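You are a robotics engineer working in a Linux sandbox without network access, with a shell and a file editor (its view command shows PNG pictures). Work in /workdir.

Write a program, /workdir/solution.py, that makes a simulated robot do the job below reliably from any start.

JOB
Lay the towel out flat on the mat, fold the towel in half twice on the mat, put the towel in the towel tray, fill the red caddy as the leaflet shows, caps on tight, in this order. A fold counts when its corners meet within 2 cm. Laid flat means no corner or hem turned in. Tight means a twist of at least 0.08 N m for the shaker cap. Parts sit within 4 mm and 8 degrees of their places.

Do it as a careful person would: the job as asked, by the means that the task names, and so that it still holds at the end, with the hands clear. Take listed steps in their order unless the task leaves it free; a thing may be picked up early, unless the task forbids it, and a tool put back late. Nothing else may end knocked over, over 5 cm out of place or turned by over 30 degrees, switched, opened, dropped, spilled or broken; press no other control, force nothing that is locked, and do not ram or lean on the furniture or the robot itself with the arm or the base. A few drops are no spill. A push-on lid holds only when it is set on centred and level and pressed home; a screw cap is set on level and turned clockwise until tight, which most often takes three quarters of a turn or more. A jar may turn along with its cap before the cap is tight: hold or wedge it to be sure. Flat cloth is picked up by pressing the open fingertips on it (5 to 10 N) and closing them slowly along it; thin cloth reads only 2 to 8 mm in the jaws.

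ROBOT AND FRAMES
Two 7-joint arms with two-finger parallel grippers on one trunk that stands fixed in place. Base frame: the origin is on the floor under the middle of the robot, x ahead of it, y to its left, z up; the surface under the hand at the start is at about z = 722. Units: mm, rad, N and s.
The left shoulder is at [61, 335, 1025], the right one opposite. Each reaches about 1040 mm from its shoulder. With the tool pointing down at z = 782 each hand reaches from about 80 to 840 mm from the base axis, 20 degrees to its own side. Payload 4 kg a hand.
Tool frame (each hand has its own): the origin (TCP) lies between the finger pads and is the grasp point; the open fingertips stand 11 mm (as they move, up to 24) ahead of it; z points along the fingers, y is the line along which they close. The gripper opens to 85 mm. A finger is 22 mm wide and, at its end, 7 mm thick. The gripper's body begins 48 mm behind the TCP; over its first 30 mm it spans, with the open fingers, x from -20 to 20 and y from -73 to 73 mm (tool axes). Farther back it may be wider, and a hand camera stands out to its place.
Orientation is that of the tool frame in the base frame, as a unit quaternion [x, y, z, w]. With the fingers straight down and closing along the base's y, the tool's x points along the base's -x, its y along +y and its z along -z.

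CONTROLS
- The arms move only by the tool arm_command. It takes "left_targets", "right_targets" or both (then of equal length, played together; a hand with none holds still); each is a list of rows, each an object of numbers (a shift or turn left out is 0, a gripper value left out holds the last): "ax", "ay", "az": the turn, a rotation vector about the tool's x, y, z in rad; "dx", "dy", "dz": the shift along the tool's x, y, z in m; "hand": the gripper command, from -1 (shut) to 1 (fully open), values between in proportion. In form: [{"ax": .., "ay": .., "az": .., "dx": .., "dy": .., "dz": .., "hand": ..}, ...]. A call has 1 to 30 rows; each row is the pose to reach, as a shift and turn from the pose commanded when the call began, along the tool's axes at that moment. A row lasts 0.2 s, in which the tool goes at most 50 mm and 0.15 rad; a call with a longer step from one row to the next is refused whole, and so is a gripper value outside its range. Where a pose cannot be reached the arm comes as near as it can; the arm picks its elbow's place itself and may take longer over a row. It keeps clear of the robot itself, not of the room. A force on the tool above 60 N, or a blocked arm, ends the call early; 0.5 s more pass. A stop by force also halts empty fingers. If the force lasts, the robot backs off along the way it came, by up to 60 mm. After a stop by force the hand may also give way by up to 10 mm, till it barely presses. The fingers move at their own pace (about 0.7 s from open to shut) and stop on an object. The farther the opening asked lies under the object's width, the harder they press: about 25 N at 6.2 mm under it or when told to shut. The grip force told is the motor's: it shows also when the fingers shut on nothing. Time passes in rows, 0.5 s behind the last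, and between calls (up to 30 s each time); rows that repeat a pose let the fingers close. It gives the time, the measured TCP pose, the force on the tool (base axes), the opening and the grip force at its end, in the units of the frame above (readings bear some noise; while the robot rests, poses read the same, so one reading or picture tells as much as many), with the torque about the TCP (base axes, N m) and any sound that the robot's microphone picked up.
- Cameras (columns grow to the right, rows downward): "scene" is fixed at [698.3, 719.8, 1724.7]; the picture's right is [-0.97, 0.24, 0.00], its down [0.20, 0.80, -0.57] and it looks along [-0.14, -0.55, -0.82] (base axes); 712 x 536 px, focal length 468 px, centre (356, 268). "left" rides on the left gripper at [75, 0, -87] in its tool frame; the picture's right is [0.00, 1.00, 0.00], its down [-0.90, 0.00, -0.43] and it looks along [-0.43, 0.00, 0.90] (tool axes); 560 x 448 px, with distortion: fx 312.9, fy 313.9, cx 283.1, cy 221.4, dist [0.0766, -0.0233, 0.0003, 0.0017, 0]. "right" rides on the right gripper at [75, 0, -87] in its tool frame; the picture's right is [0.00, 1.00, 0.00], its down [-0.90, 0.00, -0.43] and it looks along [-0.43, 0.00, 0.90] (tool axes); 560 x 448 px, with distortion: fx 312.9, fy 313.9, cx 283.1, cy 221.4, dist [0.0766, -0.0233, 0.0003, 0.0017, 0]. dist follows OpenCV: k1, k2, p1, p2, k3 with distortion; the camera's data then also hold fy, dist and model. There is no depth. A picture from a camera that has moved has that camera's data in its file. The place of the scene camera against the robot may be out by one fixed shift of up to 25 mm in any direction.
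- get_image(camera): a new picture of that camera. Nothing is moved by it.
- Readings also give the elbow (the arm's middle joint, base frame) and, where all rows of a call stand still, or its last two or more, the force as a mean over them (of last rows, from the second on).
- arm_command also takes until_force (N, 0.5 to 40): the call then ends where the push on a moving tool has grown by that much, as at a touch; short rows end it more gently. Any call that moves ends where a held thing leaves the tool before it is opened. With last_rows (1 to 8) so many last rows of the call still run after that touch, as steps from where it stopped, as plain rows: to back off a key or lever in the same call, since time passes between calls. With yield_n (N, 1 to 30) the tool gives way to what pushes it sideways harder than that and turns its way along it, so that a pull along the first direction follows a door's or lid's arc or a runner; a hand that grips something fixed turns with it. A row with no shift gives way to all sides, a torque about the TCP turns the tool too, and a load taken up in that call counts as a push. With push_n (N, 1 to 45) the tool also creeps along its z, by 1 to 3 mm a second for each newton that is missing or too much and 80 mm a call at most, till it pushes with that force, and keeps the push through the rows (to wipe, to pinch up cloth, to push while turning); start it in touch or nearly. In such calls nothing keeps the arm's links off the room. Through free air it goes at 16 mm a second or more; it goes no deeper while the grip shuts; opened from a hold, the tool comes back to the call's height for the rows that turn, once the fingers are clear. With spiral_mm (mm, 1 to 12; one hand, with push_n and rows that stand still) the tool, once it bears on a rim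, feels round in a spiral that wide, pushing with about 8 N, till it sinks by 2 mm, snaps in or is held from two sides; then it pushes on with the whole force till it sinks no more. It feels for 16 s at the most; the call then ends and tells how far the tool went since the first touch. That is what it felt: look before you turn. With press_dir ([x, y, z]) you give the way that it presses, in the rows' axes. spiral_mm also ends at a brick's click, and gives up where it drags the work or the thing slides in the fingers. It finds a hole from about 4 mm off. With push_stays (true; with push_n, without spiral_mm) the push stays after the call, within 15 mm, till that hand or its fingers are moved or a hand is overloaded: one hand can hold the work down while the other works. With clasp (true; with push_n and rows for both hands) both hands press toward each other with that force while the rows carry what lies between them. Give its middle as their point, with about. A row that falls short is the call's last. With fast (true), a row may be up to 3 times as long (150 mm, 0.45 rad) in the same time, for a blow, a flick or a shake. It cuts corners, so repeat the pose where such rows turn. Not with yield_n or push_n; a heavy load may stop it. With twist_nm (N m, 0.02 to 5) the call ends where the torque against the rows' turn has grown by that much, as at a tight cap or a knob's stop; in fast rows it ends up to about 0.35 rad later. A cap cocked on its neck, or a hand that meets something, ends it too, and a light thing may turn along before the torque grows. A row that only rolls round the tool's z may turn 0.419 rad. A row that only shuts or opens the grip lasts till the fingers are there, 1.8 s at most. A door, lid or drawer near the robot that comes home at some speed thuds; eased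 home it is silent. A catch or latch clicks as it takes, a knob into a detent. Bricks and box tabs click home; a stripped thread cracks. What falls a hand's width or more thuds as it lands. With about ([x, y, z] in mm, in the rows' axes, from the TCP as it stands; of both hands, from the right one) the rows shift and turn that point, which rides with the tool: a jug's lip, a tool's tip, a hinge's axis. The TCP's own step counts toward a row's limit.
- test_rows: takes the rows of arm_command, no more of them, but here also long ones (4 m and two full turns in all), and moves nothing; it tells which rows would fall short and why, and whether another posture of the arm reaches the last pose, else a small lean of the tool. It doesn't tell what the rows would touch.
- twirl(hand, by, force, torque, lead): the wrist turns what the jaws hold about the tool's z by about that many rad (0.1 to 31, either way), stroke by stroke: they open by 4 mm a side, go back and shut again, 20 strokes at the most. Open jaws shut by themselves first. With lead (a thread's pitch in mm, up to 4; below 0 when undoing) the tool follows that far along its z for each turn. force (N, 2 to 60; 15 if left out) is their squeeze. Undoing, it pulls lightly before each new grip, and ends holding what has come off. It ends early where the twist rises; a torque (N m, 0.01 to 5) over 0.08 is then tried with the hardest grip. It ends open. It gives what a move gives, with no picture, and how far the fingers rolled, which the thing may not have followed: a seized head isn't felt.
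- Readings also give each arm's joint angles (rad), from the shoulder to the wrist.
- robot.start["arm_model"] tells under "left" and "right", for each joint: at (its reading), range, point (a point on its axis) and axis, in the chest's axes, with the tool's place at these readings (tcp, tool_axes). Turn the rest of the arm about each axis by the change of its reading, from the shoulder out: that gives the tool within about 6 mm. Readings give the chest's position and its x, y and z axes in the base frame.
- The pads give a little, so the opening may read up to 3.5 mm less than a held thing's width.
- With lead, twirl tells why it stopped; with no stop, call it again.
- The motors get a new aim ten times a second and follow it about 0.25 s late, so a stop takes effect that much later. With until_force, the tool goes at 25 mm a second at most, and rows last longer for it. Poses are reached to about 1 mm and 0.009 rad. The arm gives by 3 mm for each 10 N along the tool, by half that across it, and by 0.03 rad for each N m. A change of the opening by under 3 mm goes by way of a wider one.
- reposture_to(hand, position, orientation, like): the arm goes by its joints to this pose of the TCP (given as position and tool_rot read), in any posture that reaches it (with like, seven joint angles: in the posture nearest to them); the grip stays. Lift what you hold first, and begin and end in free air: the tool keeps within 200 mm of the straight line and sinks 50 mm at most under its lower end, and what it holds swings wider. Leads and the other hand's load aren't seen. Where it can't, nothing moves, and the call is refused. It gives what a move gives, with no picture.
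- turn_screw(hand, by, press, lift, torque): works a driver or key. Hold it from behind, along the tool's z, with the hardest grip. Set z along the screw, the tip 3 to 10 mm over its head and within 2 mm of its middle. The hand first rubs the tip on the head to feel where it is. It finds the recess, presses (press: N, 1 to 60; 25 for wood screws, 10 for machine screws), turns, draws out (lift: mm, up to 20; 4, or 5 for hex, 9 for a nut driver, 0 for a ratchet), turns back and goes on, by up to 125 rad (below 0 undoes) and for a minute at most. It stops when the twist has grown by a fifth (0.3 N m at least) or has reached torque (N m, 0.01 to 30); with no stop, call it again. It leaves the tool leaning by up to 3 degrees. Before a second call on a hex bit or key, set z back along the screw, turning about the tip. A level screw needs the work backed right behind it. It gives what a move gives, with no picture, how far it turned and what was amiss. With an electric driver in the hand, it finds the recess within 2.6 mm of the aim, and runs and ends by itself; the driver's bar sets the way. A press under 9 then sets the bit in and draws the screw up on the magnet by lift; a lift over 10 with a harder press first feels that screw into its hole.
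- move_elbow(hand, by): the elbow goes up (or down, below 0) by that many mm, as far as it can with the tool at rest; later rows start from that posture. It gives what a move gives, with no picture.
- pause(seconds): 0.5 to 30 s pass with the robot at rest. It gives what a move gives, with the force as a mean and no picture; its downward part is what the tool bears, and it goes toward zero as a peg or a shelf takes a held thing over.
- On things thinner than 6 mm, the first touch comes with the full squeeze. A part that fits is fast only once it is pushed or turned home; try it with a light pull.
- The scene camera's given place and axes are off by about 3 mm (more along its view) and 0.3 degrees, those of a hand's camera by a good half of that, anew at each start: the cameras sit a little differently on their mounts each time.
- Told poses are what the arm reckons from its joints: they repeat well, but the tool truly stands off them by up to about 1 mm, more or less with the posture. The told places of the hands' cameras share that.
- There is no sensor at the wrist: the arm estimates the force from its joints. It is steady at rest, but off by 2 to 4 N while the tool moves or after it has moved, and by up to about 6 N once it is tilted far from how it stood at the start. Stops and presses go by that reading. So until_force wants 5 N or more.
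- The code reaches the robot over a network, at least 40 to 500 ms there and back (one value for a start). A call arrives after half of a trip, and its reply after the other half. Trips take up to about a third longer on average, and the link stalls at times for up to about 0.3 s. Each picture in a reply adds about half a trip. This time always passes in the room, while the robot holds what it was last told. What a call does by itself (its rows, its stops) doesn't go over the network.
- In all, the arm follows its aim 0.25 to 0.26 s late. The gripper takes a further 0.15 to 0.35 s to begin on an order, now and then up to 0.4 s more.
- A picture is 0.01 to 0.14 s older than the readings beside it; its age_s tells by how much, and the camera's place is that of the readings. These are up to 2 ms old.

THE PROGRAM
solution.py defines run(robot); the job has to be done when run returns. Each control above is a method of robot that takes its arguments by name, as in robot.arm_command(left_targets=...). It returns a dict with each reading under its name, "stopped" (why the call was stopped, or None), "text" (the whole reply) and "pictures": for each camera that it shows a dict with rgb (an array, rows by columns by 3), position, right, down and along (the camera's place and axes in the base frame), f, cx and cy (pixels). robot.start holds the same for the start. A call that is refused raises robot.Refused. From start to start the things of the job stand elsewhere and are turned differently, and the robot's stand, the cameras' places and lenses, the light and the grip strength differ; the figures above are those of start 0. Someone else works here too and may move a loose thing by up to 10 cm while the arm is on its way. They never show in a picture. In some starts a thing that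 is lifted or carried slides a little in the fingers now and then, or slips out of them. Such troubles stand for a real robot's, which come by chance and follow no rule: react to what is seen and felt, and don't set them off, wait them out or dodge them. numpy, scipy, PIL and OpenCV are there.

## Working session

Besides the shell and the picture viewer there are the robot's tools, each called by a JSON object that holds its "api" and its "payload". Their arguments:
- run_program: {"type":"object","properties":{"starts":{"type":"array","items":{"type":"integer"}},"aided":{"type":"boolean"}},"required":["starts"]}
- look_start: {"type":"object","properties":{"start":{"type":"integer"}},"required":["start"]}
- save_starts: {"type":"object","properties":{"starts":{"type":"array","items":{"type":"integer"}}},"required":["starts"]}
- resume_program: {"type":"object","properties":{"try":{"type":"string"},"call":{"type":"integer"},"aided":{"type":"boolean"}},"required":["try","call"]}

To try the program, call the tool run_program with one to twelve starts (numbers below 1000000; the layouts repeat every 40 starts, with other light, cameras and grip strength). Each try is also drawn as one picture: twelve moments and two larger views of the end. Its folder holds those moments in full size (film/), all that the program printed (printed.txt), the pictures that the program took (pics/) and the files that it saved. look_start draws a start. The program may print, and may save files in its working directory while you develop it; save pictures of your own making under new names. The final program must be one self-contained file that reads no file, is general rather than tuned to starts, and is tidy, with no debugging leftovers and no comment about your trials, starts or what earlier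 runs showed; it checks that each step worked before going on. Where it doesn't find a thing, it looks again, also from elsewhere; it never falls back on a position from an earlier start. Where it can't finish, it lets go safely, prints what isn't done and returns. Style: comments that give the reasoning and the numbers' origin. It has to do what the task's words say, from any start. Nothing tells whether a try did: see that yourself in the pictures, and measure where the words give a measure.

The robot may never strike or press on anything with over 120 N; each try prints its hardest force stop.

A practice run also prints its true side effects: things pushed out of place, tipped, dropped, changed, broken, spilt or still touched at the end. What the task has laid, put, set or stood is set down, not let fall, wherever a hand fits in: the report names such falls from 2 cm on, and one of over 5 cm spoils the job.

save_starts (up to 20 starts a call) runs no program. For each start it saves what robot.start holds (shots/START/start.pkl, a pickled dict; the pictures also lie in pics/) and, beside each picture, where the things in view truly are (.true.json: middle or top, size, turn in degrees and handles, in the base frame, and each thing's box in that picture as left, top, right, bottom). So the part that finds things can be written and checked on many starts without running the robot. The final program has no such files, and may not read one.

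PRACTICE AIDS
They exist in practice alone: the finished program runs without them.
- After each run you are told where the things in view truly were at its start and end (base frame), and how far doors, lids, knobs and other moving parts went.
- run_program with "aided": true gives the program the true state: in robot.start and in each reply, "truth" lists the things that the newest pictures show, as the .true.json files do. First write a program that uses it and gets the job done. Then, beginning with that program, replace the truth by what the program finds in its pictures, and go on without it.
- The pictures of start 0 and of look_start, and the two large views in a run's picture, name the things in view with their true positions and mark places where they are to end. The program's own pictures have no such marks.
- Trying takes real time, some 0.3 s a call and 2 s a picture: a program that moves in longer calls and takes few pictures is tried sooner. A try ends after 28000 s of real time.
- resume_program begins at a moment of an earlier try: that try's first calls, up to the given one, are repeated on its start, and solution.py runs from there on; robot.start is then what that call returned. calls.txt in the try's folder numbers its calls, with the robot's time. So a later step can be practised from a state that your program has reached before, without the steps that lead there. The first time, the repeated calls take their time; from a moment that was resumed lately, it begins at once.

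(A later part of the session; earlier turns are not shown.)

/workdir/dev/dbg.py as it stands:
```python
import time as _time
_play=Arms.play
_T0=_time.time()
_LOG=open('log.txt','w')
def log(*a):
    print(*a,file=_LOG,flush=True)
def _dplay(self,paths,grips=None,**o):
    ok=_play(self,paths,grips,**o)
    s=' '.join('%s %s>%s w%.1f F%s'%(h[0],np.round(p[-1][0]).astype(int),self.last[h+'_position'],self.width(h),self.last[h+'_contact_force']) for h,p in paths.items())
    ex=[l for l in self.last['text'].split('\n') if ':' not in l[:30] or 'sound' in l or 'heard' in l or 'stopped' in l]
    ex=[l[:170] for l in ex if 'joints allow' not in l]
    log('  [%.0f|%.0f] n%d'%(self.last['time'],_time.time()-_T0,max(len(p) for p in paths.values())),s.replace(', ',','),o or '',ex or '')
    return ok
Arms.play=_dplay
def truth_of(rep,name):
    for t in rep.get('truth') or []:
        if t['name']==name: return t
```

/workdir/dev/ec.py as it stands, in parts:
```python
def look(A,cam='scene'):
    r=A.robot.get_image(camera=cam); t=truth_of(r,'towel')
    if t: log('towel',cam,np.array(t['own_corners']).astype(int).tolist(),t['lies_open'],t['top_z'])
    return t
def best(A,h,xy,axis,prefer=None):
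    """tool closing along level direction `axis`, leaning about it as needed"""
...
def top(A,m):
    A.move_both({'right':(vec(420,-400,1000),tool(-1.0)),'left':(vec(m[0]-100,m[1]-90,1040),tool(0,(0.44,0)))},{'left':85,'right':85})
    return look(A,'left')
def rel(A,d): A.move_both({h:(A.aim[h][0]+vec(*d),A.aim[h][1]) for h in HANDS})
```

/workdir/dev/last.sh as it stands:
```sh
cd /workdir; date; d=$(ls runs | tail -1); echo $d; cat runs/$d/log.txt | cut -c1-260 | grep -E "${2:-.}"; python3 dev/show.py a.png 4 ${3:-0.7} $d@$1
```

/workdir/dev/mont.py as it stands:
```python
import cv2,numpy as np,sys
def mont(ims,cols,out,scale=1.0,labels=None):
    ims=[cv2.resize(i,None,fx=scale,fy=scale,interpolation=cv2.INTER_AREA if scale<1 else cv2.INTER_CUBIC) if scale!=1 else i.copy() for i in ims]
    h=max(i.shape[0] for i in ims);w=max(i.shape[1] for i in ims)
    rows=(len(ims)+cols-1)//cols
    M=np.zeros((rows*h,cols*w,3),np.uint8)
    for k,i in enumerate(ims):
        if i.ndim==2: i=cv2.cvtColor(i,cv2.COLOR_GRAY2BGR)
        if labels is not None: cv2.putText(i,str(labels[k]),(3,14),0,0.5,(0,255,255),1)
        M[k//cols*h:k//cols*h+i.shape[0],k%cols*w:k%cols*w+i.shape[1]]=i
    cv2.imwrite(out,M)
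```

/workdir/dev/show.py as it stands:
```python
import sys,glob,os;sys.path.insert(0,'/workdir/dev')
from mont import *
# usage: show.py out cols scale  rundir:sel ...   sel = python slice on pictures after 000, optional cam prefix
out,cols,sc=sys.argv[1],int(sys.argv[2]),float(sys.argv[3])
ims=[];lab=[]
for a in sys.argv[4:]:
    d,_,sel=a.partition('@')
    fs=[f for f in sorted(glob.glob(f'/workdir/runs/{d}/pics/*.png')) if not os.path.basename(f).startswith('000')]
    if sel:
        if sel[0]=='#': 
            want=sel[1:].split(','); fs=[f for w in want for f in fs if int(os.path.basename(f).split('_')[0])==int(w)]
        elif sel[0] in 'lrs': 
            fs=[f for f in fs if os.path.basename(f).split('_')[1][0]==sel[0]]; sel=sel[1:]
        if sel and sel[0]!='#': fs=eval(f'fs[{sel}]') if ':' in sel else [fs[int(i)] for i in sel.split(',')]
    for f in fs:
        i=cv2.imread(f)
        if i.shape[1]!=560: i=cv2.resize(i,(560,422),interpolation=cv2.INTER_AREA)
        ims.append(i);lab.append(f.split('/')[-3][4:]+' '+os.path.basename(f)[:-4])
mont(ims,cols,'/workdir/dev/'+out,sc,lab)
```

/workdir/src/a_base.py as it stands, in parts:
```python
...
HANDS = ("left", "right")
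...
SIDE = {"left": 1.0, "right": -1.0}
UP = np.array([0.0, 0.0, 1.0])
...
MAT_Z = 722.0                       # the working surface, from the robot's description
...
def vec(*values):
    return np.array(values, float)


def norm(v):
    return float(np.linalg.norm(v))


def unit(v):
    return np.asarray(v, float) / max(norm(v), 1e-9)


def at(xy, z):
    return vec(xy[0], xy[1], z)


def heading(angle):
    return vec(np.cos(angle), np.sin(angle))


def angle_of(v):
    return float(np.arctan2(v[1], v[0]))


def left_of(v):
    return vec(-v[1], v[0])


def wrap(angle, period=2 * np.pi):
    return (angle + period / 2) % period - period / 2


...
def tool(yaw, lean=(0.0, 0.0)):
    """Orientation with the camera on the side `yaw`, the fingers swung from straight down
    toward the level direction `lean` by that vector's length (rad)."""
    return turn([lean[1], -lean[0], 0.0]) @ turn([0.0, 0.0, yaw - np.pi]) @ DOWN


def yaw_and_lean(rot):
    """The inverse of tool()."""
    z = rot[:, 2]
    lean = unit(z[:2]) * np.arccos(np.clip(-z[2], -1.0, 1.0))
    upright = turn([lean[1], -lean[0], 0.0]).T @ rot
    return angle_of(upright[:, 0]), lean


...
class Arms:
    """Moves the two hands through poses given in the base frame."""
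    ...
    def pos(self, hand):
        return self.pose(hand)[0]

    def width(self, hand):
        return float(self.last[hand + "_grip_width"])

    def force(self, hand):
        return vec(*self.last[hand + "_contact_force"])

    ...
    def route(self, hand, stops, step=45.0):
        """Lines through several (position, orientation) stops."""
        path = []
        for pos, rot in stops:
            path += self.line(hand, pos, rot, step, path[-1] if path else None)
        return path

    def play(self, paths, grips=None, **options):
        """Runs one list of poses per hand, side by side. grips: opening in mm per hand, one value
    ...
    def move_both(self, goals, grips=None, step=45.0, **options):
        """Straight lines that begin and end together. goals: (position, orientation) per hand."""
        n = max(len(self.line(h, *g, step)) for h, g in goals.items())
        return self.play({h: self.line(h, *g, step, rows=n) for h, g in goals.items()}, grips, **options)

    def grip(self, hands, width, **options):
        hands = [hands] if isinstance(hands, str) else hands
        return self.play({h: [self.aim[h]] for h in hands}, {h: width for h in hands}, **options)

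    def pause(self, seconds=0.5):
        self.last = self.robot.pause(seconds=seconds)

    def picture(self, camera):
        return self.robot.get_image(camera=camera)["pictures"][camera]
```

{"api": "resume_program", "payload": {"try": "007_start18", "call": 40, "aided": true}}

```text
start 18: the program ran to its end; ended at 122 s after 23 calls; force stops 0; side effects: none; picture: runs/009_start18/film.png
truly, at the start (base frame, mm): towel middle [742.0, 134.0, 739.0], its own corners [[700.0, 191.0, 723.0], [806.0, 162.0, 723.0], [793.0, 112.0, 737.0], [599.0, 59.0, 723.0]], 31% lying open; mat top [600.0, 5.0, 722.0], turned -90.0 degrees; tray top [510.0, -390.0, 724.0], turned -90.0 degrees; spill kit caddy middle [395.0, 357.0, 736.0], turned -91.0 degrees; absorber bottle middle [559.0, 444.0, 757.0], turned -112.0 degrees; eyewash bottle middle [747.0, 298.0, 757.0], turned -8.0 degrees; bag roll middle [752.0, 488.0, 755.0], turned -99.0 degrees; test strip tube middle [507.0, 565.0, 750.0], turned -132.0 degrees; hazard tape middle [599.0, 370.0, 729.0], turned -95.0 degrees; glove pack middle [603.0, 240.0, 752.0], turned -131.0 degrees; shaker cap middle [708.0, 558.0, 727.0], turned -67.0 degrees; dust cap middle [511.0, 298.0, 730.0], turned 180.0 degrees; towel tray middle [510.0, -390.0, 735.0], turned -90.0 degrees
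truly, at the end (base frame, mm): towel middle [521.0, -93.0, 726.0], its own corners [[410.0, -221.0, 726.0], [410.0, 18.0, 725.0], [706.0, 63.0, 723.0], [711.0, -232.0, 723.0]], 84% lying open; mat top [600.0, 5.0, 722.0], turned -90.0 degrees; tray top [510.0, -390.0, 724.0], turned -90.0 degrees; spill kit caddy middle [395.0, 357.0, 736.0], turned -91.0 degrees; absorber bottle middle [559.0, 444.0, 757.0], turned -112.0 degrees; eyewash bottle middle [747.0, 298.0, 757.0], turned -8.0 degrees; bag roll middle [752.0, 488.0, 755.0], turned -99.0 degrees; test strip tube middle [507.0, 565.0, 750.0], turned -132.0 degrees; hazard tape middle [599.0, 370.0, 729.0], turned -95.0 degrees; glove pack middle [603.0, 240.0, 752.0], turned -131.0 degrees; shaker cap middle [708.0, 558.0, 727.0], turned -67.0 degrees; dust cap middle [511.0, 298.0, 730.0], turned 180.0 degrees; towel tray middle [510.0, -390.0, 735.0], turned -90.0 degrees; lockout padlock middle [440.0, -743.0, 755.0], turned -8.0 degrees; pocket lamp middle [523.0, -758.0, 753.0], turned -90.0 degrees
```

```bash
bash /workdir/dev/last.sh -10,-9,-8,-6,-5,-3,-2,-1 'towel|push|stop|reach'
```

```text
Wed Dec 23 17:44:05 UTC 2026
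009_start18
towel left [[395, -261, 723], [620, -72, 723], [418, 220, 723], [609, 39, 723]] 0.51 747.0
  [94|23] n9 r [ 435 -222  751]>[437.0,-220.8,748.5] w7.1 F[3.3,4.1,7.1] l [580 -85 751]>[577.9,-89.2,747.2] w4.1 F[-2.4,-3.3,6.7] {'push_n': 7} 
towel scene [[608, -197, 1110], [606, -7, 1137], [571, 52, 792], [576, -207, 779]] 0.15 1164.0
towel scene [[826, -195, 1082], [814, -7, 1112], [762, 54, 748], [753, -215, 735]] 0.18 1132.0
towel scene [[731, -197, 941], [728, -6, 971], [762, 49, 723], [795, -216, 723]] 0.3 996.0
towel scene [[433, -206, 726], [430, -1, 731], [727, 61, 723], [729, -234, 723]] 0.82 757.0
towel scene [[409, -208, 730], [405, 2, 724], [705, 64, 723], [711, -233, 723]] 0.82 751.0
towel left [[410, -221, 726], [410, 18, 725], [706, 63, 723], [711, -232, 723]] 0.84 750.0
```

View /workdir/dev/a.png

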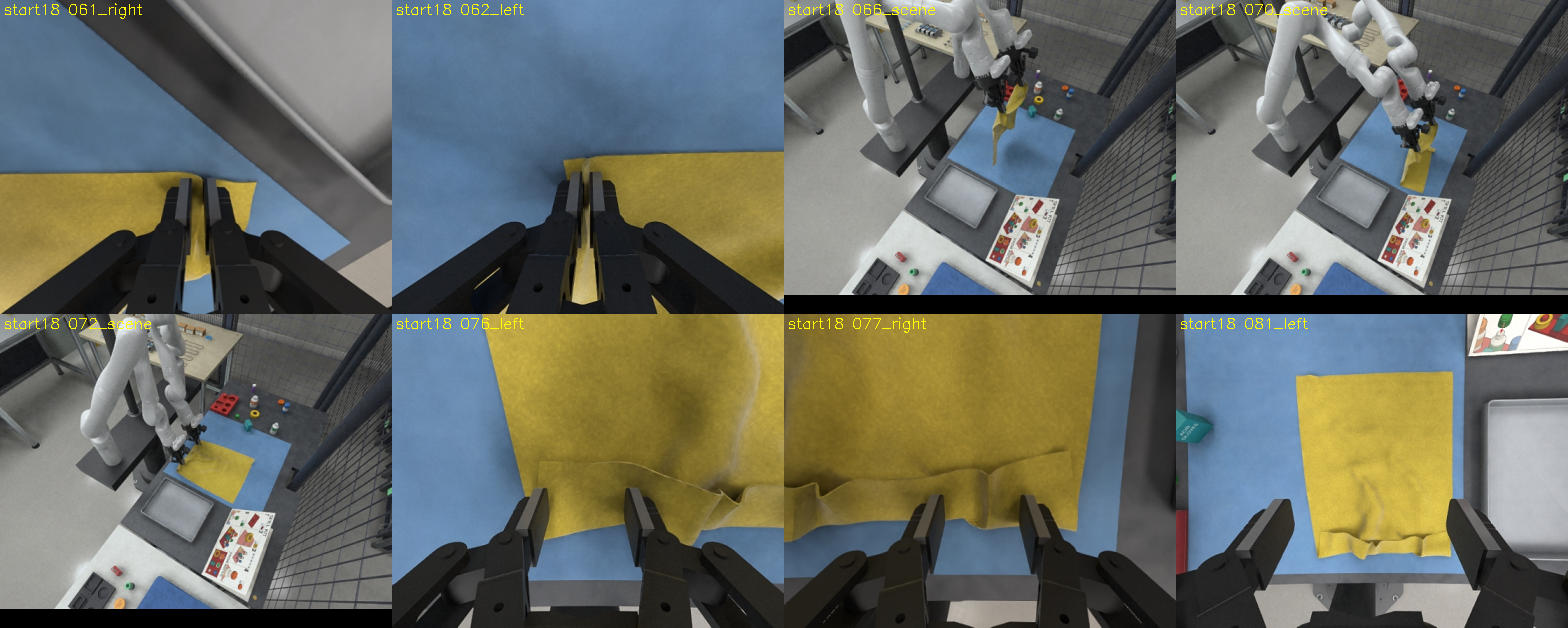

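```bash
cd /workdir; cat >> dev/ec.py <<'E'
def pinch2(A,spec,w=60,n=7,pics=False,follow=1.0):
    """spec: hand -> (xy of the middle at first, R, inward unit)"""
    tips={h:(at(xy,MAT_Z+2+11*np.sqrt(max(0,1-R[2,2]**2))),R) for h,(xy,R,_) in spec.items()}
    A.move_both({h:(p-R[:,2]*90,R) for h,(p,R) in tips.items()},{h:w for h in spec})
    A.move_both({h:(p-R[:,2]*24,R) for h,(p,R) in tips.items()})
    ws=np.r_[w,w,w,np.linspace(w,0,6)[1:],0,0]
    A.play({h:[(A.aim[h][0]+at(spec[h][2],0)*(w-x)/2*follow,A.aim[h][1]) for x in ws] for h in spec},{h:ws for h in spec},push_n=n)
    if pics:
        for h in spec: A.picture(h)
def unpinch(A,out,w=60,n=5):
    ws=np.r_[0,0,np.linspace(0,w,6)[1:],w,w]
    A.play({h:[(A.aim[h][0]+at(out[h],0)*x/2,A.aim[h][1]) for x in ws] for h in out},{h:ws for h in out},push_n=n)
E
cat > dev/e3.py <<'E'
def run(robot):
    A=Arms(robot)
    T=look(A,'left'); m=vec(*truth_of(robot.start,'mat')['top'])
    C=np.array(T['own_corners'])[:,:2]
    a=np.argmin(C[:,1]); nb=[(a+1)%4,(a+3)%4]; b=min(nb,key=lambda i:norm(C[i]-C[a])); d=[i for i in nb if i!=b][0]; c=(a+2)%4
    u=unit(C[b]-C[a]); v=unit(C[d]-C[a]); vb=unit(C[c]-C[b])
    pa=C[a]+u*34+v*13; pb=C[b]-u*34+vb*13
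    pinch2(A,{'right':(pa,best(A,'right',pa,u),u),'left':(pb,best(A,'left',pb,u),-u)},w=50,pics=True)
    if min(A.width(h) for h in HANDS)<1: return
    W=norm(A.pos('left')-A.pos('right'))
    rel(A,(0,0,150))
    yc=m[1]-95
    g=lambda x,z,l:{h:(vec(x,yc+SIDE[h]*W/2,z),tool(0,(l,0))) for h in HANDS}
    x0=m[0]-240
    A.move_both(g(x0+100,1170,0.5)); look(A)
    A.move_both(g(x0+10,1140,0.3)); look(A)
    A.move_both(g(x0+90,1060,0.4)); look(A)
    A.move_both(g(x0+340,790,0.3)); look(A)
    A.move_both(g(x0+385,750,0.15)); look(A)
    unpinch(A,{h:vec(0,SIDE[h]) for h in HANDS},50)
    for h in HANDS: A.picture(h)
    rel(A,(0,0,100))
    top(A,m)
E
cat src/a_base.py dev/dbg.py dev/ec.py dev/e3.py > solution.py
```

```text
(no output)
```

{"api": "resume_program", "payload": {"try": "007_start18", "call": 40, "aided": true}}

```text
start 18: the program ran to its end; ended at 114 s after 23 calls; force stops 0; side effects: none; picture: runs/010_start18/film.png
truly, at the start (base frame, mm): towel middle [742.0, 134.0, 739.0], its own corners [[700.0, 191.0, 723.0], [806.0, 162.0, 723.0], [793.0, 112.0, 737.0], [599.0, 59.0, 723.0]], 31% lying open; mat top [600.0, 5.0, 722.0], turned -90.0 degrees; tray top [510.0, -390.0, 724.0], turned -90.0 degrees; spill kit caddy middle [395.0, 357.0, 736.0], turned -91.0 degrees; absorber bottle middle [559.0, 444.0, 757.0], turned -112.0 degrees; eyewash bottle middle [747.0, 298.0, 757.0], turned -8.0 degrees; bag roll middle [752.0, 488.0, 755.0], turned -99.0 degrees; test strip tube middle [507.0, 565.0, 750.0], turned -132.0 degrees; hazard tape middle [599.0, 370.0, 729.0], turned -95.0 degrees; glove pack middle [603.0, 240.0, 752.0], turned -131.0 degrees; shaker cap middle [708.0, 558.0, 727.0], turned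 -67.0 degrees; dust cap middle [511.0, 298.0, 730.0], turned 180.0 degrees; towel tray middle [510.0, -390.0, 735.0], turned -90.0 degrees
truly, at the end (base frame, mm): towel middle [582.0, -86.0, 728.0], its own corners [[751.0, -236.0, 724.0], [758.0, 49.0, 723.0], [424.0, 65.0, 723.0], [414.0, -226.0, 727.0]], 82% lying open; mat top [600.0, 5.0, 722.0], turned -90.0 degrees; tray top [510.0, -390.0, 724.0], turned -90.0 degrees; spill kit caddy middle [395.0, 357.0, 736.0], turned -91.0 degrees; absorber bottle middle [559.0, 444.0, 757.0], turned -112.0 degrees; eyewash bottle middle [747.0, 298.0, 757.0], turned -8.0 degrees; bag roll middle [752.0, 488.0, 755.0], turned -99.0 degrees; test strip tube middle [507.0, 565.0, 750.0], turned -132.0 degrees; hazard tape middle [599.0, 370.0, 729.0], turned -95.0 degrees; glove pack middle [603.0, 240.0, 752.0], turned -131.0 degrees; shaker cap middle [708.0, 558.0, 727.0], turned -67.0 degrees; dust cap middle [511.0, 298.0, 730.0], turned 180.0 degrees; towel tray middle [510.0, -390.0, 735.0], turned -90.0 degrees; lockout padlock middle [440.0, -743.0, 755.0], turned -8.0 degrees; pocket lamp middle [523.0, -758.0, 753.0], turned -90.0 degrees
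```

```bash
bash /workdir/dev/last.sh -10,-9,-7,-6,-5,-3,-2,-1 'towel|push|stop|reach'
```

```text
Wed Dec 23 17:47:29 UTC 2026
010_start18
towel left [[395, -261, 723], [620, -72, 723], [418, 220, 723], [609, 39, 723]] 0.51 747.0
  [88|13] n10 r [ 448 -212  748]>[447.0,-212.7,747.6] w2.8 F[-1.7,1.2,6.4] l [567 -99 748]>[570.1,-100.1,747.3] w4.3 F[2.1,1.1,7.8] {'push_n': 7} 
towel scene [[484, -180, 1133], [485, -5, 1137], [487, 34, 799], [476, -233, 814]] 0.17 1164.0
towel scene [[387, -182, 1100], [388, -5, 1104], [417, 39, 778], [396, -230, 788]] 0.18 1130.0
towel scene [[470, -181, 1022], [471, -4, 1025], [433, 47, 723], [418, -228, 725]] 0.2 1052.0
towel scene [[716, -180, 749], [715, -3, 751], [428, 59, 723], [417, -226, 727]] 0.63 779.0
towel scene [[756, -188, 723], [754, 4, 723], [424, 64, 723], [414, -226, 727]] 0.74 759.0
  [107|62] n9 l [745  18 750]>[742.6,19.5,744.4] w50.4 F[0.5,-1.0,3.7] r [ 745 -198  750]>[744.0,-197.8,745.5] w50.4 F[-0.7,1.9,3.4] {'push_n': 5} 
towel left [[751, -236, 724], [758, 49, 723], [424, 65, 723], [414, -226, 727]] 0.82 756.0
```

View /workdir/dev/a.png

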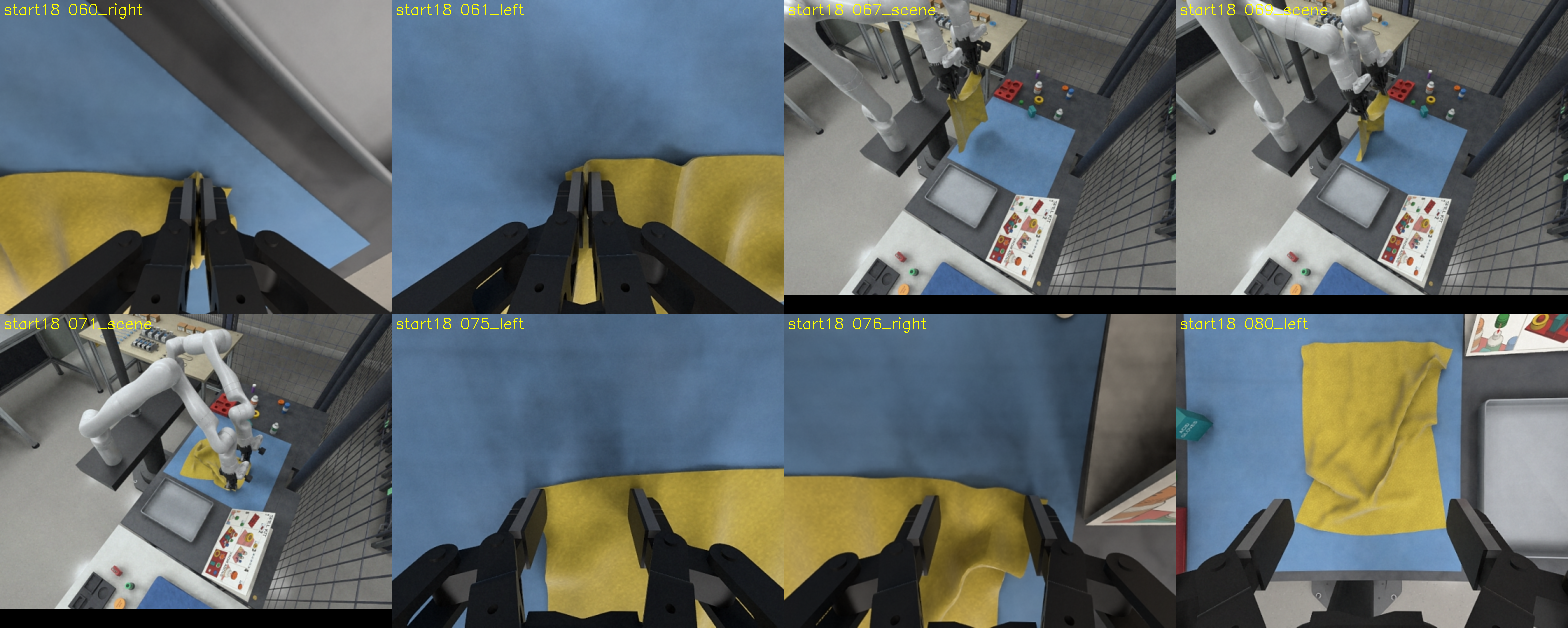

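```bash
cd /workdir; python3 -c "
import sys;sys.path.insert(0,'dev')
from mont import *
r=lambda f:cv2.imread('runs/'+f+'.png')
import glob
f=sorted(glob.glob('runs/010_start18/pics/*scene.png'))[-5:]
mont([cv2.imread(x)[100:380,270:510] for x in f[:4]]+[r('010_start18/pics/080_left')[30:330,160:420]],5,'dev/a.png',1.5)
"
```

```text
(no output)
```

View /workdir/dev/a.png

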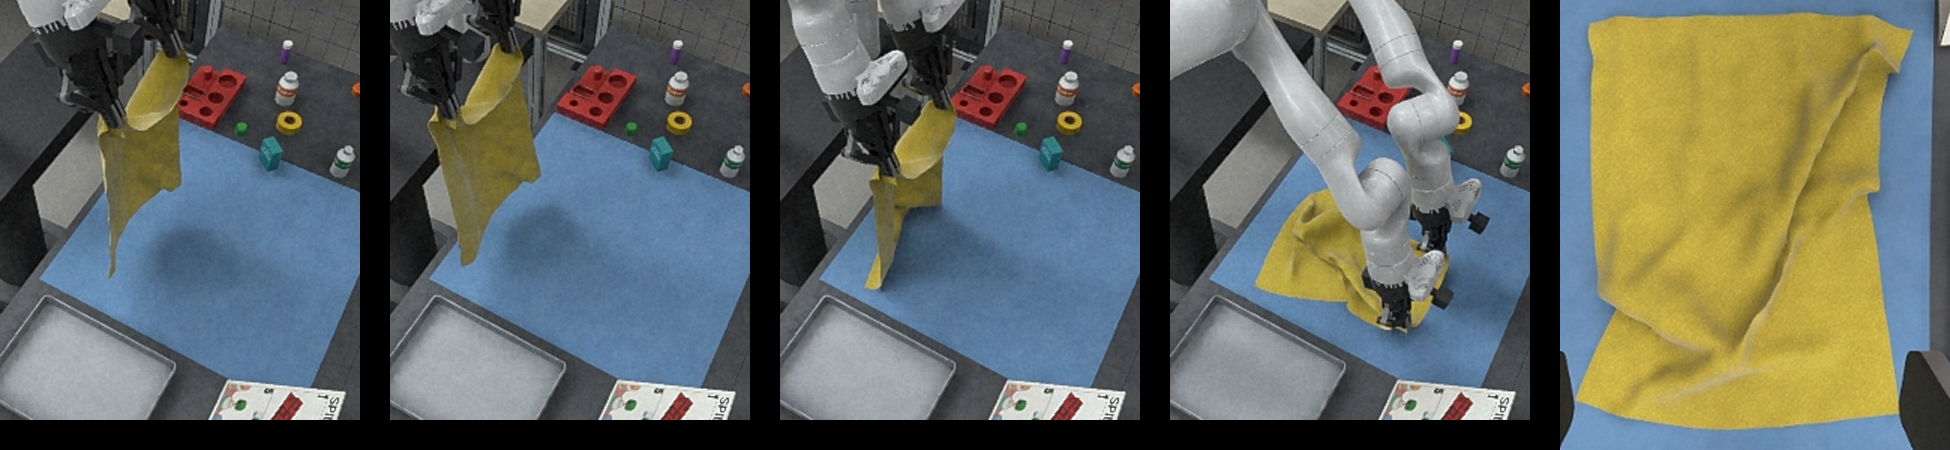

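```bash
cd /workdir; python3 - <<'E'
s=open('dev/e3.py').read()
a=s.index("    x0=m[0]-240"); b=s.index("    unpinch")
s=s[:a]+'''    x1=m[0]+150
    A.move_both(g(x1-400,1170,0.3)); look(A)
    W0=W; W+=70
    A.move_both(g(x1-400,1170,0.3),until_force=6,step=6); look(A)
    W=norm(A.pos('left')-A.pos('right')); log('W',W0,W); A.pause(0.5); log(A.force('left'),A.force('right')); W-=6
    A.move_both(g(x1-470,1130,0.3)); look(A)
    S=[g(x1-400,1040,0.3),g(x1-90,790,0.3),g(x1,756,0.1)]
    A.play({h:A.route(h,[s[h] for s in S],30) for h in HANDS}); look(A)
'''+s[b:]
open('dev/e3.py','w').write(s)
E
cat src/a_base.py dev/dbg.py dev/ec.py dev/e3.py > solution.py
```

```text
(no output)
```

{"api": "resume_program", "payload": {"try": "007_start18", "call": 40, "aided": true}}

```text
start 18: the program ran to its end; ended at 119 s after 22 calls; force stops 0; side effects: none; picture: runs/011_start18/film.png
truly, at the start (base frame, mm): towel middle [742.0, 134.0, 739.0], its own corners [[700.0, 191.0, 723.0], [806.0, 162.0, 723.0], [793.0, 112.0, 737.0], [599.0, 59.0, 723.0]], 31% lying open; mat top [600.0, 5.0, 722.0], turned -90.0 degrees; tray top [510.0, -390.0, 724.0], turned -90.0 degrees; spill kit caddy middle [395.0, 357.0, 736.0], turned -91.0 degrees; absorber bottle middle [559.0, 444.0, 757.0], turned -112.0 degrees; eyewash bottle middle [747.0, 298.0, 757.0], turned -8.0 degrees; bag roll middle [752.0, 488.0, 755.0], turned -99.0 degrees; test strip tube middle [507.0, 565.0, 750.0], turned -132.0 degrees; hazard tape middle [599.0, 370.0, 729.0], turned -95.0 degrees; glove pack middle [603.0, 240.0, 752.0], turned -131.0 degrees; shaker cap middle [708.0, 558.0, 727.0], turned -67.0 degrees; dust cap middle [511.0, 298.0, 730.0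], turned 180.0 degrees; towel tray middle [510.0, -390.0, 735.0], turned -90.0 degrees
truly, at the end (base frame, mm): towel middle [579.0, -95.0, 724.0], its own corners [[757.0, -232.0, 723.0], [772.0, 42.0, 723.0], [378.0, 52.0, 723.0], [392.0, -243.0, 727.0]], 95% lying open; mat top [600.0, 5.0, 722.0], turned -90.0 degrees; tray top [510.0, -390.0, 724.0], turned -90.0 degrees; spill kit caddy middle [395.0, 357.0, 736.0], turned -91.0 degrees; absorber bottle middle [559.0, 444.0, 757.0], turned -112.0 degrees; eyewash bottle middle [747.0, 298.0, 757.0], turned -8.0 degrees; bag roll middle [752.0, 488.0, 755.0], turned -99.0 degrees; test strip tube middle [507.0, 565.0, 750.0], turned -132.0 degrees; hazard tape middle [599.0, 370.0, 729.0], turned -95.0 degrees; glove pack middle [603.0, 240.0, 752.0], turned -131.0 degrees; shaker cap middle [708.0, 558.0, 727.0], turned -67.0 degrees; dust cap middle [511.0, 298.0, 730.0], turned 180.0 degrees; towel tray middle [510.0, -390.0, 735.0], turned -90.0 degrees; lockout padlock middle [440.0, -743.0, 755.0], turned -8.0 degrees; pocket lamp middle [523.0, -758.0, 753.0], turned -90.0 degrees
```

```bash
bash /workdir/dev/last.sh -6,-3,-2,-1 'towel|push|stop|reach|until|^W|^\['
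```

```text
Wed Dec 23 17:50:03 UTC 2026
011_start18
towel left [[395, -261, 723], [620, -72, 723], [418, 220, 723], [609, 39, 723]] 0.51 747.0
  [88|13] n10 r [ 448 -212  748]>[446.5,-212.6,747.6] w4.3 F[-1.7,0.0,7.8] l [567 -99 748]>[570.1,-100.5,747.3] w4.3 F[1.1,0.7,9.1] {'push_n': 7} 
towel scene [[368, -178, 1127], [375, -6, 1132], [340, 46, 799], [341, -228, 813]] 0.16 1160.0
  [97|37] n6 l [ 350   28 1170]>[350.6,7.7,1165.5] w2.4 F[0.9,-1.9,0.7] r [ 350 -208 1170]>[351.1,-189.4,1168.0] w2.8 F[-0.8,3.7,0.1] {'until_force': 6} ["stopped in row 5 (right hand): the force on the tool changed by as much as was asked; the commanded pose 
towel scene [[367, -194, 1127], [375, 11, 1132], [341, 43, 796], [341, -239, 813]] 0.14 1161.0
W 166.86359698867818 197.11648840216284
[ 0.7 -1.7  0.5] [-1.   3.4  0.4]
towel scene [[297, -191, 1089], [304, 10, 1097], [251, 50, 761], [255, -233, 775]] 0.17 1125.0
towel scene [[758, -204, 723], [767, 19, 723], [377, 53, 723], [392, -243, 727]] 0.92 747.0
  [111|73] n9 l [750  31 756]>[749.8,33.6,745.2] w50.0 F[0.4,-1.3,1.0] r [ 750 -211  756]>[749.1,-214.2,748.2] w50.4 F[1.1,0.7,1.3] {'push_n': 5} 
towel left [[757, -232, 723], [772, 42, 723], [378, 52, 723], [392, -243, 727]] 0.95 745.0
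```

View /workdir/dev/a.png

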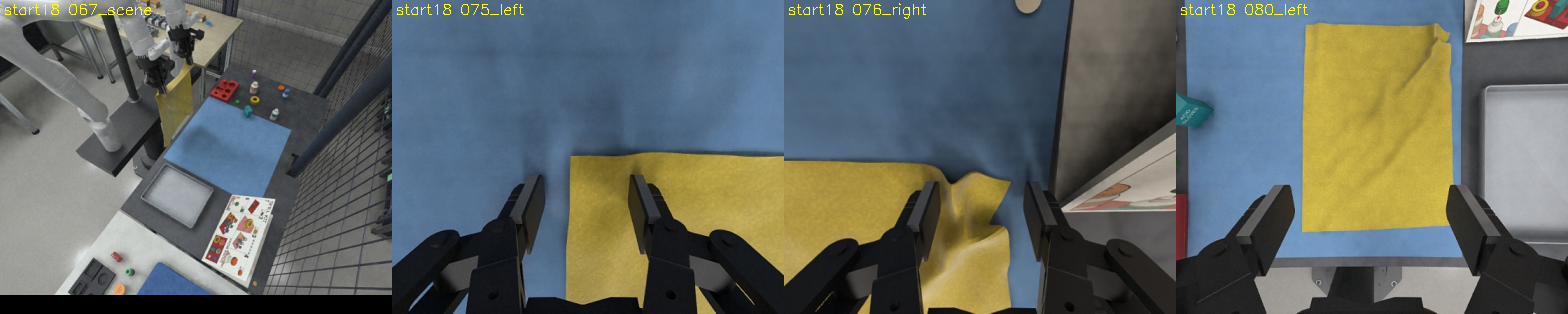

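```bash
cd /workdir; tail -2 runs/011_start18/calls.txt; cat >> dev/ec.py <<'E'
def sorted_corners(T):
    C=np.array(T['own_corners'])[:,:2]; i=np.argsort(C[:,0]); n=i[:2][np.argsort(C[i[:2],1])]; f=i[2:][np.argsort(C[i[2:],1])]
    return C[n[0]],C[n[1]],C[f[0]],C[f[1]]   # near right, near left, far right, far left
def rtool(A,h,xy):
    az=angle_of(at(xy,0)-A.kin[h].shoulder); return best(A,h,xy,left_of(heading(az)))
E
cat > dev/e4.py <<'E'
def run(robot):
    A=Arms(robot)
    T=look(A,'left'); m=vec(*truth_of(robot.start,'mat')['top'])
    nr,nl,fr,fl=sorted_corners(T)
    d=unit(fr-nl)
    S={'right':fr-d*18,'left':nl+d*60}
    R={'right':best(A,'right',S['right']+d*50,left_of(d)),'left':rtool(A,'left',S['left'])}
    A.move_both({h:(at(S[h],830),R[h]) for h in HANDS},{h:0 for h in HANDS})
    A.move_both({h:(at(S[h],750),R[h]) for h in HANDS})
    A.play({'left':[A.aim['left']]*10,'right':[A.aim['right']]*4+[(A.aim['right'][0]+at(d,0)*k*7,R['right']) for k in range(1,7)]},push_n=6)
    rel(A,(0,0,80))
    top(A,m)
E
cat src/a_base.py dev/dbg.py dev/ec.py dev/e4.py > solution.py
```

```text
61 118.5 s arm_command
62 118.9 s get_image
```

{"api": "resume_program", "payload": {"try": "011_start18", "call": 62, "aided": true}}

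```text
start 18: the program ran to its end; ended at 134 s after 7 calls; force stops 0; side effects: none; picture: runs/012_start18/film.png
truly, at the start (base frame, mm): towel middle [742.0, 134.0, 739.0], its own corners [[700.0, 191.0, 723.0], [806.0, 162.0, 723.0], [793.0, 112.0, 737.0], [599.0, 59.0, 723.0]], 31% lying open; mat top [600.0, 5.0, 722.0], turned -90.0 degrees; tray top [510.0, -390.0, 724.0], turned -90.0 degrees; spill kit caddy middle [395.0, 357.0, 736.0], turned -91.0 degrees; absorber bottle middle [559.0, 444.0, 757.0], turned -112.0 degrees; eyewash bottle middle [747.0, 298.0, 757.0], turned -8.0 degrees; bag roll middle [752.0, 488.0, 755.0], turned -99.0 degrees; test strip tube middle [507.0, 565.0, 750.0], turned -132.0 degrees; hazard tape middle [599.0, 370.0, 729.0], turned -95.0 degrees; glove pack middle [603.0, 240.0, 752.0], turned -131.0 degrees; shaker cap middle [708.0, 558.0, 727.0], turned -67.0 degrees; dust cap middle [511.0, 298.0, 730.0], turned 180.0 degrees; towel tray middle [510.0, -390.0, 735.0], turned -90.0 degrees
truly, at the end (base frame, mm): towel middle [593.0, -107.0, 724.0], its own corners [[792.0, -255.0, 725.0], [777.0, 26.0, 723.0], [393.0, 42.0, 723.0], [409.0, -246.0, 727.0]], 91% lying open; mat top [600.0, 5.0, 722.0], turned -90.0 degrees; tray top [510.0, -390.0, 724.0], turned -90.0 degrees; spill kit caddy middle [395.0, 357.0, 736.0], turned -91.0 degrees; absorber bottle middle [559.0, 444.0, 757.0], turned -112.0 degrees; eyewash bottle middle [747.0, 298.0, 757.0], turned -8.0 degrees; bag roll middle [752.0, 488.0, 755.0], turned -99.0 degrees; test strip tube middle [507.0, 565.0, 750.0], turned -132.0 degrees; hazard tape middle [599.0, 370.0, 729.0], turned -95.0 degrees;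 glove pack middle [603.0, 240.0, 752.0], turned -131.0 degrees; shaker cap middle [708.0, 558.0, 727.0], turned -67.0 degrees; dust cap middle [511.0, 298.0, 730.0], turned 180.0 degrees; towel tray middle [510.0, -390.0, 735.0], turned -90.0 degrees; lockout padlock middle [440.0, -743.0, 755.0], turned -8.0 degrees; pocket lamp middle [523.0, -758.0, 753.0], turned -90.0 degrees
```

```bash
bash /workdir/dev/last.sh -2,-1 'towel|push|stop|reach|until|^W|^\[' 1; tail -1 /workdir/runs/012*/calls.txt
```

```text
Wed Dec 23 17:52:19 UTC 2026
012_start18
towel left [[757, -232, 723], [772, 42, 723], [378, 52, 723], [392, -243, 727]] 0.95 745.0
  [128|88] n10 l [426  16 750]>[427.5,15.1,746.8] w0.0 F[-0.4,0.5,6.2] r [ 776 -246  750]>[775.1,-244.7,747.4] w0.0 F[-4.2,3.6,6.5] {'push_n': 6} 
towel left [[792, -255, 725], [777, 26, 723], [393, 42, 723], [409, -246, 727]] 0.91 737.0
69 133.9 s get_image
```

View /workdir/dev/a.png

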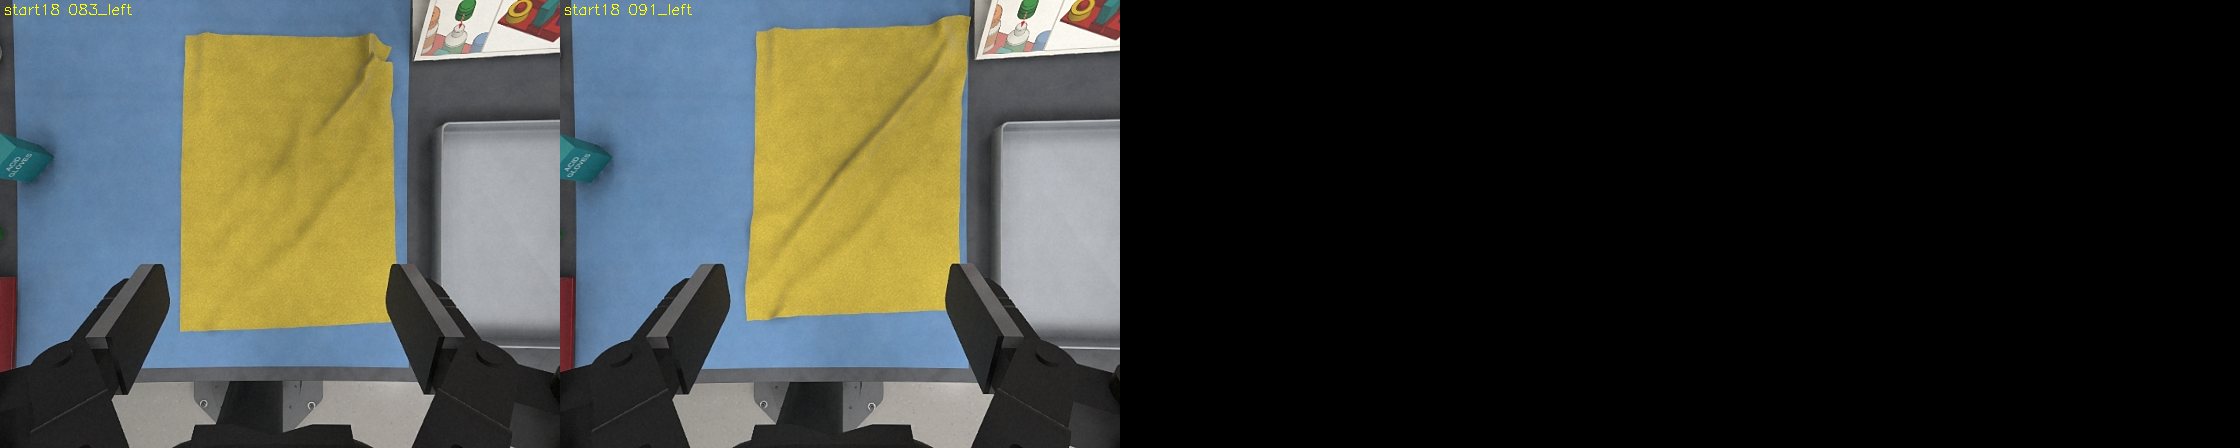

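```bash
cd /workdir; cat > dev/e5.py <<'E'
def run(robot):
    A=Arms(robot)
    T=look(A,'left'); m=vec(*truth_of(robot.start,'mat')['top'])
    nr,nl,fr,fl=sorted_corners(T)
    u=unit(nl-nr); v=vec(u[1],-u[0]); ins=3
    P={'right':nr+u*34+v*ins,'left':nl-u*34+v*ins}
    a=angle_of(v)
    R0=tool(a,v*0.2)
    pinch2(A,{h:(P[h],R0,-SIDE[h]*u) for h in HANDS},w=50,pics=True,follow=0.6)
    S={h:A.aim[h][0] for h in HANDS}
    L=(fl-nl)@v-2*ins
    R1=tool(a,v*0.1)
    path={h:[(S[h]+at(v,0)*L*t+UP*(8*t+130*np.sin(np.pi*t)**0.8),R1) for t in np.linspace(0,1,16)[1:]] for h in HANDS}
    A.play({h:path[h][:8] for h in HANDS}); look(A)
    A.play({h:path[h][8:] for h in HANDS}); look(A); look(A,'left')
    A.grip(HANDS,30)
    look(A,'left')
    rel(A,(30,0,60))
    top(A,m)
E
cat src/a_base.py dev/dbg.py dev/ec.py dev/e5.py > solution.py
```

```text
(no output)
```

{"api": "resume_program", "payload": {"try": "011_start18", "call": 62, "aided": true}}

```text
start 18: the program ran to its end; ended at 145 s after 16 calls; force stops 0; side effects: none; picture: runs/013_start18/film.png
truly, at the start (base frame, mm): towel middle [742.0, 134.0, 739.0], its own corners [[700.0, 191.0, 723.0], [806.0, 162.0, 723.0], [793.0, 112.0, 737.0], [599.0, 59.0, 723.0]], 31% lying open; mat top [600.0, 5.0, 722.0], turned -90.0 degrees; tray top [510.0, -390.0, 724.0], turned -90.0 degrees; spill kit caddy middle [395.0, 357.0, 736.0], turned -91.0 degrees; absorber bottle middle [559.0, 444.0, 757.0], turned -112.0 degrees; eyewash bottle middle [747.0, 298.0, 757.0], turned -8.0 degrees; bag roll middle [752.0, 488.0, 755.0], turned -99.0 degrees; test strip tube middle [507.0, 565.0, 750.0], turned -132.0 degrees; hazard tape middle [599.0, 370.0, 729.0], turned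 -95.0 degrees; glove pack middle [603.0, 240.0, 752.0], turned -131.0 degrees; shaker cap middle [708.0, 558.0, 727.0], turned -67.0 degrees; dust cap middle [511.0, 298.0, 730.0], turned 180.0 degrees; towel tray middle [510.0, -390.0, 735.0], turned -90.0 degrees
truly, at the end (base frame, mm): towel middle [705.0, -91.0, 725.0], its own corners [[780.0, -246.0, 724.0], [775.0, 48.0, 723.0], [793.0, 63.0, 737.0], [833.0, -207.0, 733.0]], 54% lying open; mat top [600.0, 5.0, 722.0], turned -90.0 degrees; tray top [510.0, -390.0, 724.0], turned -90.0 degrees; spill kit caddy middle [395.0, 357.0, 736.0], turned -91.0 degrees; absorber bottle middle [559.0, 444.0, 757.0], turned -112.0 degrees; eyewash bottle middle [747.0, 298.0, 757.0], turned -8.0 degrees; bag roll middle [752.0, 488.0, 755.0], turned -99.0 degrees; test strip tube middle [507.0, 565.0, 750.0], turned -132.0 degrees; hazard tape middle [599.0, 370.0, 729.0], turned -95.0 degrees; glove pack middle [603.0, 240.0, 752.0], turned -131.0 degrees; shaker cap middle [708.0, 558.0, 727.0], turned -67.0 degrees; dust cap middle [511.0, 298.0, 730.0], turned 180.0 degrees; towel tray middle [510.0, -390.0, 735.0], turned -90.0 degrees; lockout padlock middle [440.0, -743.0, 755.0], turned -8.0 degrees
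```

```bash
bash /workdir/dev/last.sh -7,-3,-2,-1 'towel|push|stop|reach|until|^W|^\[' 0.85
```

```text
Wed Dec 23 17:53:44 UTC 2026
013_start18
towel left [[757, -232, 723], [772, 42, 723], [378, 52, 723], [392, -243, 727]] 0.95 745.0
  [127|8] n10 l [379   3 750]>[382.0,-0.1,747.8] w4.1 F[0.2,-2.7,9.1] r [ 388 -194  750]>[388.7,-193.3,747.7] w2.4 F[-0.2,-1.2,5.4] {'push_n': 7} 
towel scene [[767, -239, 723], [767, 44, 723], [577, 30, 840], [594, -206, 860]] 0.54 863.0
  [136|28] n7 l [769  18 756]>[758.0,21.3,759.2] w2.0 F[0.4,-1.9,1.3] r [ 775 -175  756]>[773.8,-175.2,753.8] w2.4 F[-2.5,2.4,3.9]  ['left hand out of reach, approached as far as the arm can: row 7 (row 7: joint 4 at its end (1 is at the shoulder); short by 12
towel scene [[780, -242, 724], [775, 46, 723], [745, 36, 735], [773, -195, 739]] 0.46 745.0
towel left [[780, -242, 724], [775, 46, 723], [745, 36, 736], [773, -195, 739]] 0.46 746.0
towel left [[779, -246, 724], [775, 48, 723], [767, 63, 741], [778, -209, 738]] 0.47 745.0
  [141|41] n2 l [788  21 819]>[761.0,23.5,770.0] w30.0 F[-0.4,-0.5,-0.2] r [ 804 -175  814]>[788.6,-175.8,782.5] w30.4 F[-0.9,1.5,-0.2]  ['left hand out of reach, approached as far as the arm can: row 1 (row 1: joint 4 at its end (1 is at the shoulder); short 
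towel left [[780, -246, 724], [775, 48, 723], [793, 63, 737], [833, -207, 733]] 0.54 746.0
```

View /workdir/dev/a.png

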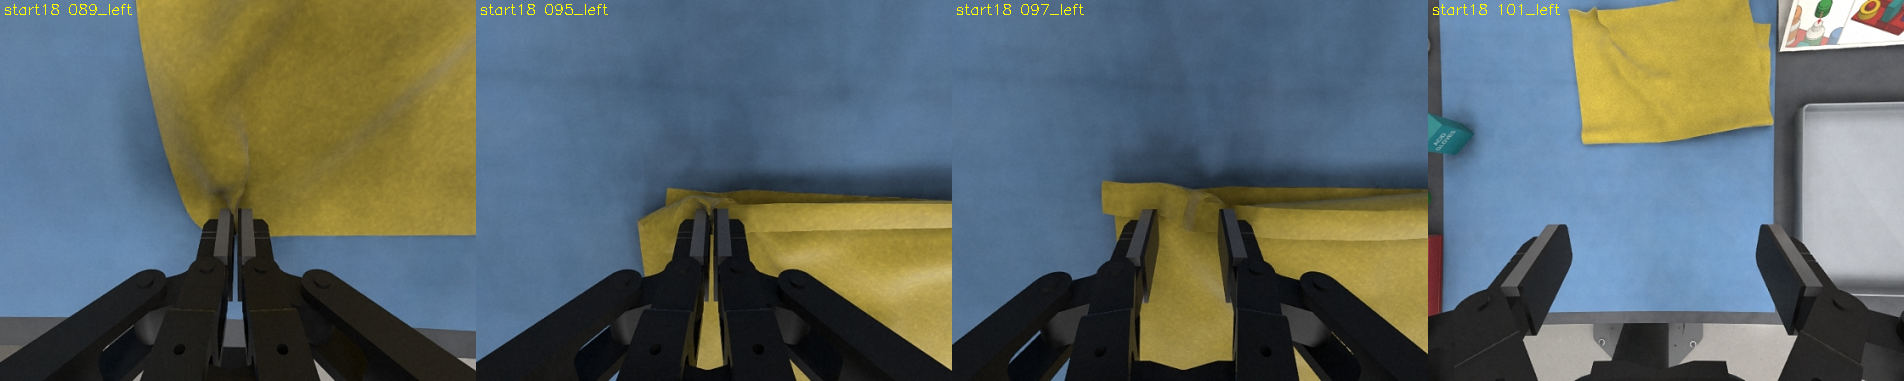

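```bash
cd /workdir; cat >> dev/ec.py <<'E'
def zfold(A,cA,cB,v,L,land,n,w=50,ins=12,hands=('left','right'),rise=0):
    """cA (left hand), cB (right): corners of the held edge; v inward normal; land: middle of where the edges meet; n: unit, direction of the final pass"""
    u=unit(cA-cB); span=norm(cA-cB)
    P={'left':cA-u*(w/2+9)+v*ins,'right':cB+u*(w/2+9)+v*ins}
    Rs={h:best(A,h,P[h],u) for h in HANDS}
    pinch2(A,{h:(P[h],Rs[h],-SIDE[h]*u) for h in HANDS},w=w,follow=0.6,pics=True)
    W=norm(A.pos('left')-A.pos('right')); log('W',W,span)
    e=left_of(n); e=e*np.sign(e[1]+1e-9)
    dy=wrap(angle_of(n)-angle_of(-v))
    Rr={h:tool(yaw_and_lean(Rs[h])[0]+dy) for h in HANDS}
    g=lambda s,z,lean=0.0,W=W:{h:(at(land+n*s+e*SIDE[h]*W/2,z),tool(yaw_and_lean(Rr[h])[0],(lean,0))) for h in HANDS}
    go=lambda S,step=35:A.play({h:A.route(h,[s[h] for s in S],step) for h in HANDS})
    H=746+L-ins
    rel(A,(v[0]*100,v[1]*100,150))
    A.move_both(g(60,H+15,0.3)); look(A); 
    half=L/2+25
    go([g(0,H-45,0.3),g(-half-20,H-half-10,0.1)]); T=look(A); look(A,'left');look(A,'right')
    C=np.array(T['own_corners']); C=C[np.argsort(C[:,2])[:2],:2]; log('landed',C,land)
    land=C.mean(0); e=unit(C[0]-C[1]); e*=np.sign(e[1]); n=left_of(e)*np.sign(left_of(e)@n)
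    go([g(-half*0.6,746+(L-half)*0.8),g(-70,790),g(-ins,752+rise)],25); look(A); look(A,'left');look(A,'right')
    unpinch(A,{h:SIDE[h]*e*0.6 for h in HANDS},w,n=3)
    rel(A,(0,0,80))
E
cat > dev/e6.py <<'E'
def run(robot):
    A=Arms(robot)
    T=look(A,'left'); m=vec(*truth_of(robot.start,'mat')['top'])
    nr,nl,fr,fl=sorted_corners(T)
    u=unit(nl-nr); v=vec(u[1],-u[0])
    zfold(A,nl,nr,v,395,vec(430,m[1]-95),vec(-1,0))
    top(A,m)
E
cat src/a_base.py dev/dbg.py dev/ec.py dev/e6.py > solution.py
```

```text
(no output)
```

{"api": "resume_program", "payload": {"try": "011_start18", "call": 62, "aided": true}}

```text
start 18: the program ran to its end; ended at 153 s after 21 calls; force stops 0; side effects: none; picture: runs/014_start18/film.png
truly, at the start (base frame, mm): towel middle [742.0, 134.0, 739.0], its own corners [[700.0, 191.0, 723.0], [806.0, 162.0, 723.0], [793.0, 112.0, 737.0], [599.0, 59.0, 723.0]], 31% lying open; mat top [600.0, 5.0, 722.0], turned -90.0 degrees; tray top [510.0, -390.0, 724.0], turned -90.0 degrees; spill kit caddy middle [395.0, 357.0, 736.0], turned -91.0 degrees; absorber bottle middle [559.0, 444.0, 757.0], turned -112.0 degrees; eyewash bottle middle [747.0, 298.0, 757.0], turned -8.0 degrees; bag roll middle [752.0, 488.0, 755.0], turned -99.0 degrees; test strip tube middle [507.0, 565.0, 750.0], turned -132.0 degrees; hazard tape middle [599.0, 370.0, 729.0], turned -95.0 degrees; glove pack middle [603.0, 240.0, 752.0], turned -131.0 degrees; shaker cap middle [708.0, 558.0, 727.0], turned -67.0 degrees; dust cap middle [511.0, 298.0, 730.0], turned 180.0 degrees; towel tray middle [510.0, -390.0, 735.0], turned -90.0 degrees
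truly, at the end (base frame, mm): towel middle [535.0, -114.0, 726.0], its own corners [[428.0, -255.0, 723.0], [446.0, 41.0, 726.0], [454.0, 25.0, 728.0], [463.0, -228.0, 724.0]], 51% lying open; mat top [600.0, 5.0, 722.0], turned -90.0 degrees; tray top [510.0, -390.0, 724.0], turned -90.0 degrees; spill kit caddy middle [395.0, 357.0, 736.0], turned -91.0 degrees; absorber bottle middle [559.0, 444.0, 757.0], turned -112.0 degrees; eyewash bottle middle [747.0, 298.0, 757.0], turned -8.0 degrees; bag roll middle [752.0, 488.0, 755.0], turned -99.0 degrees; test strip tube middle [507.0, 565.0, 750.0], turned -132.0 degrees; hazard tape middle [599.0, 370.0, 729.0], turned -95.0 degrees; glove pack middle [603.0, 240.0, 752.0], turned -131.0 degrees; shaker cap middle [708.0, 558.0, 727.0], turned -67.0 degrees; dust cap middle [511.0, 298.0, 730.0], turned 180.0 degrees; towel tray middle [510.0, -390.0, 735.0], turned -90.0 degrees; lockout padlock middle [440.0, -743.0, 755.0], turned -8.0 degrees
```

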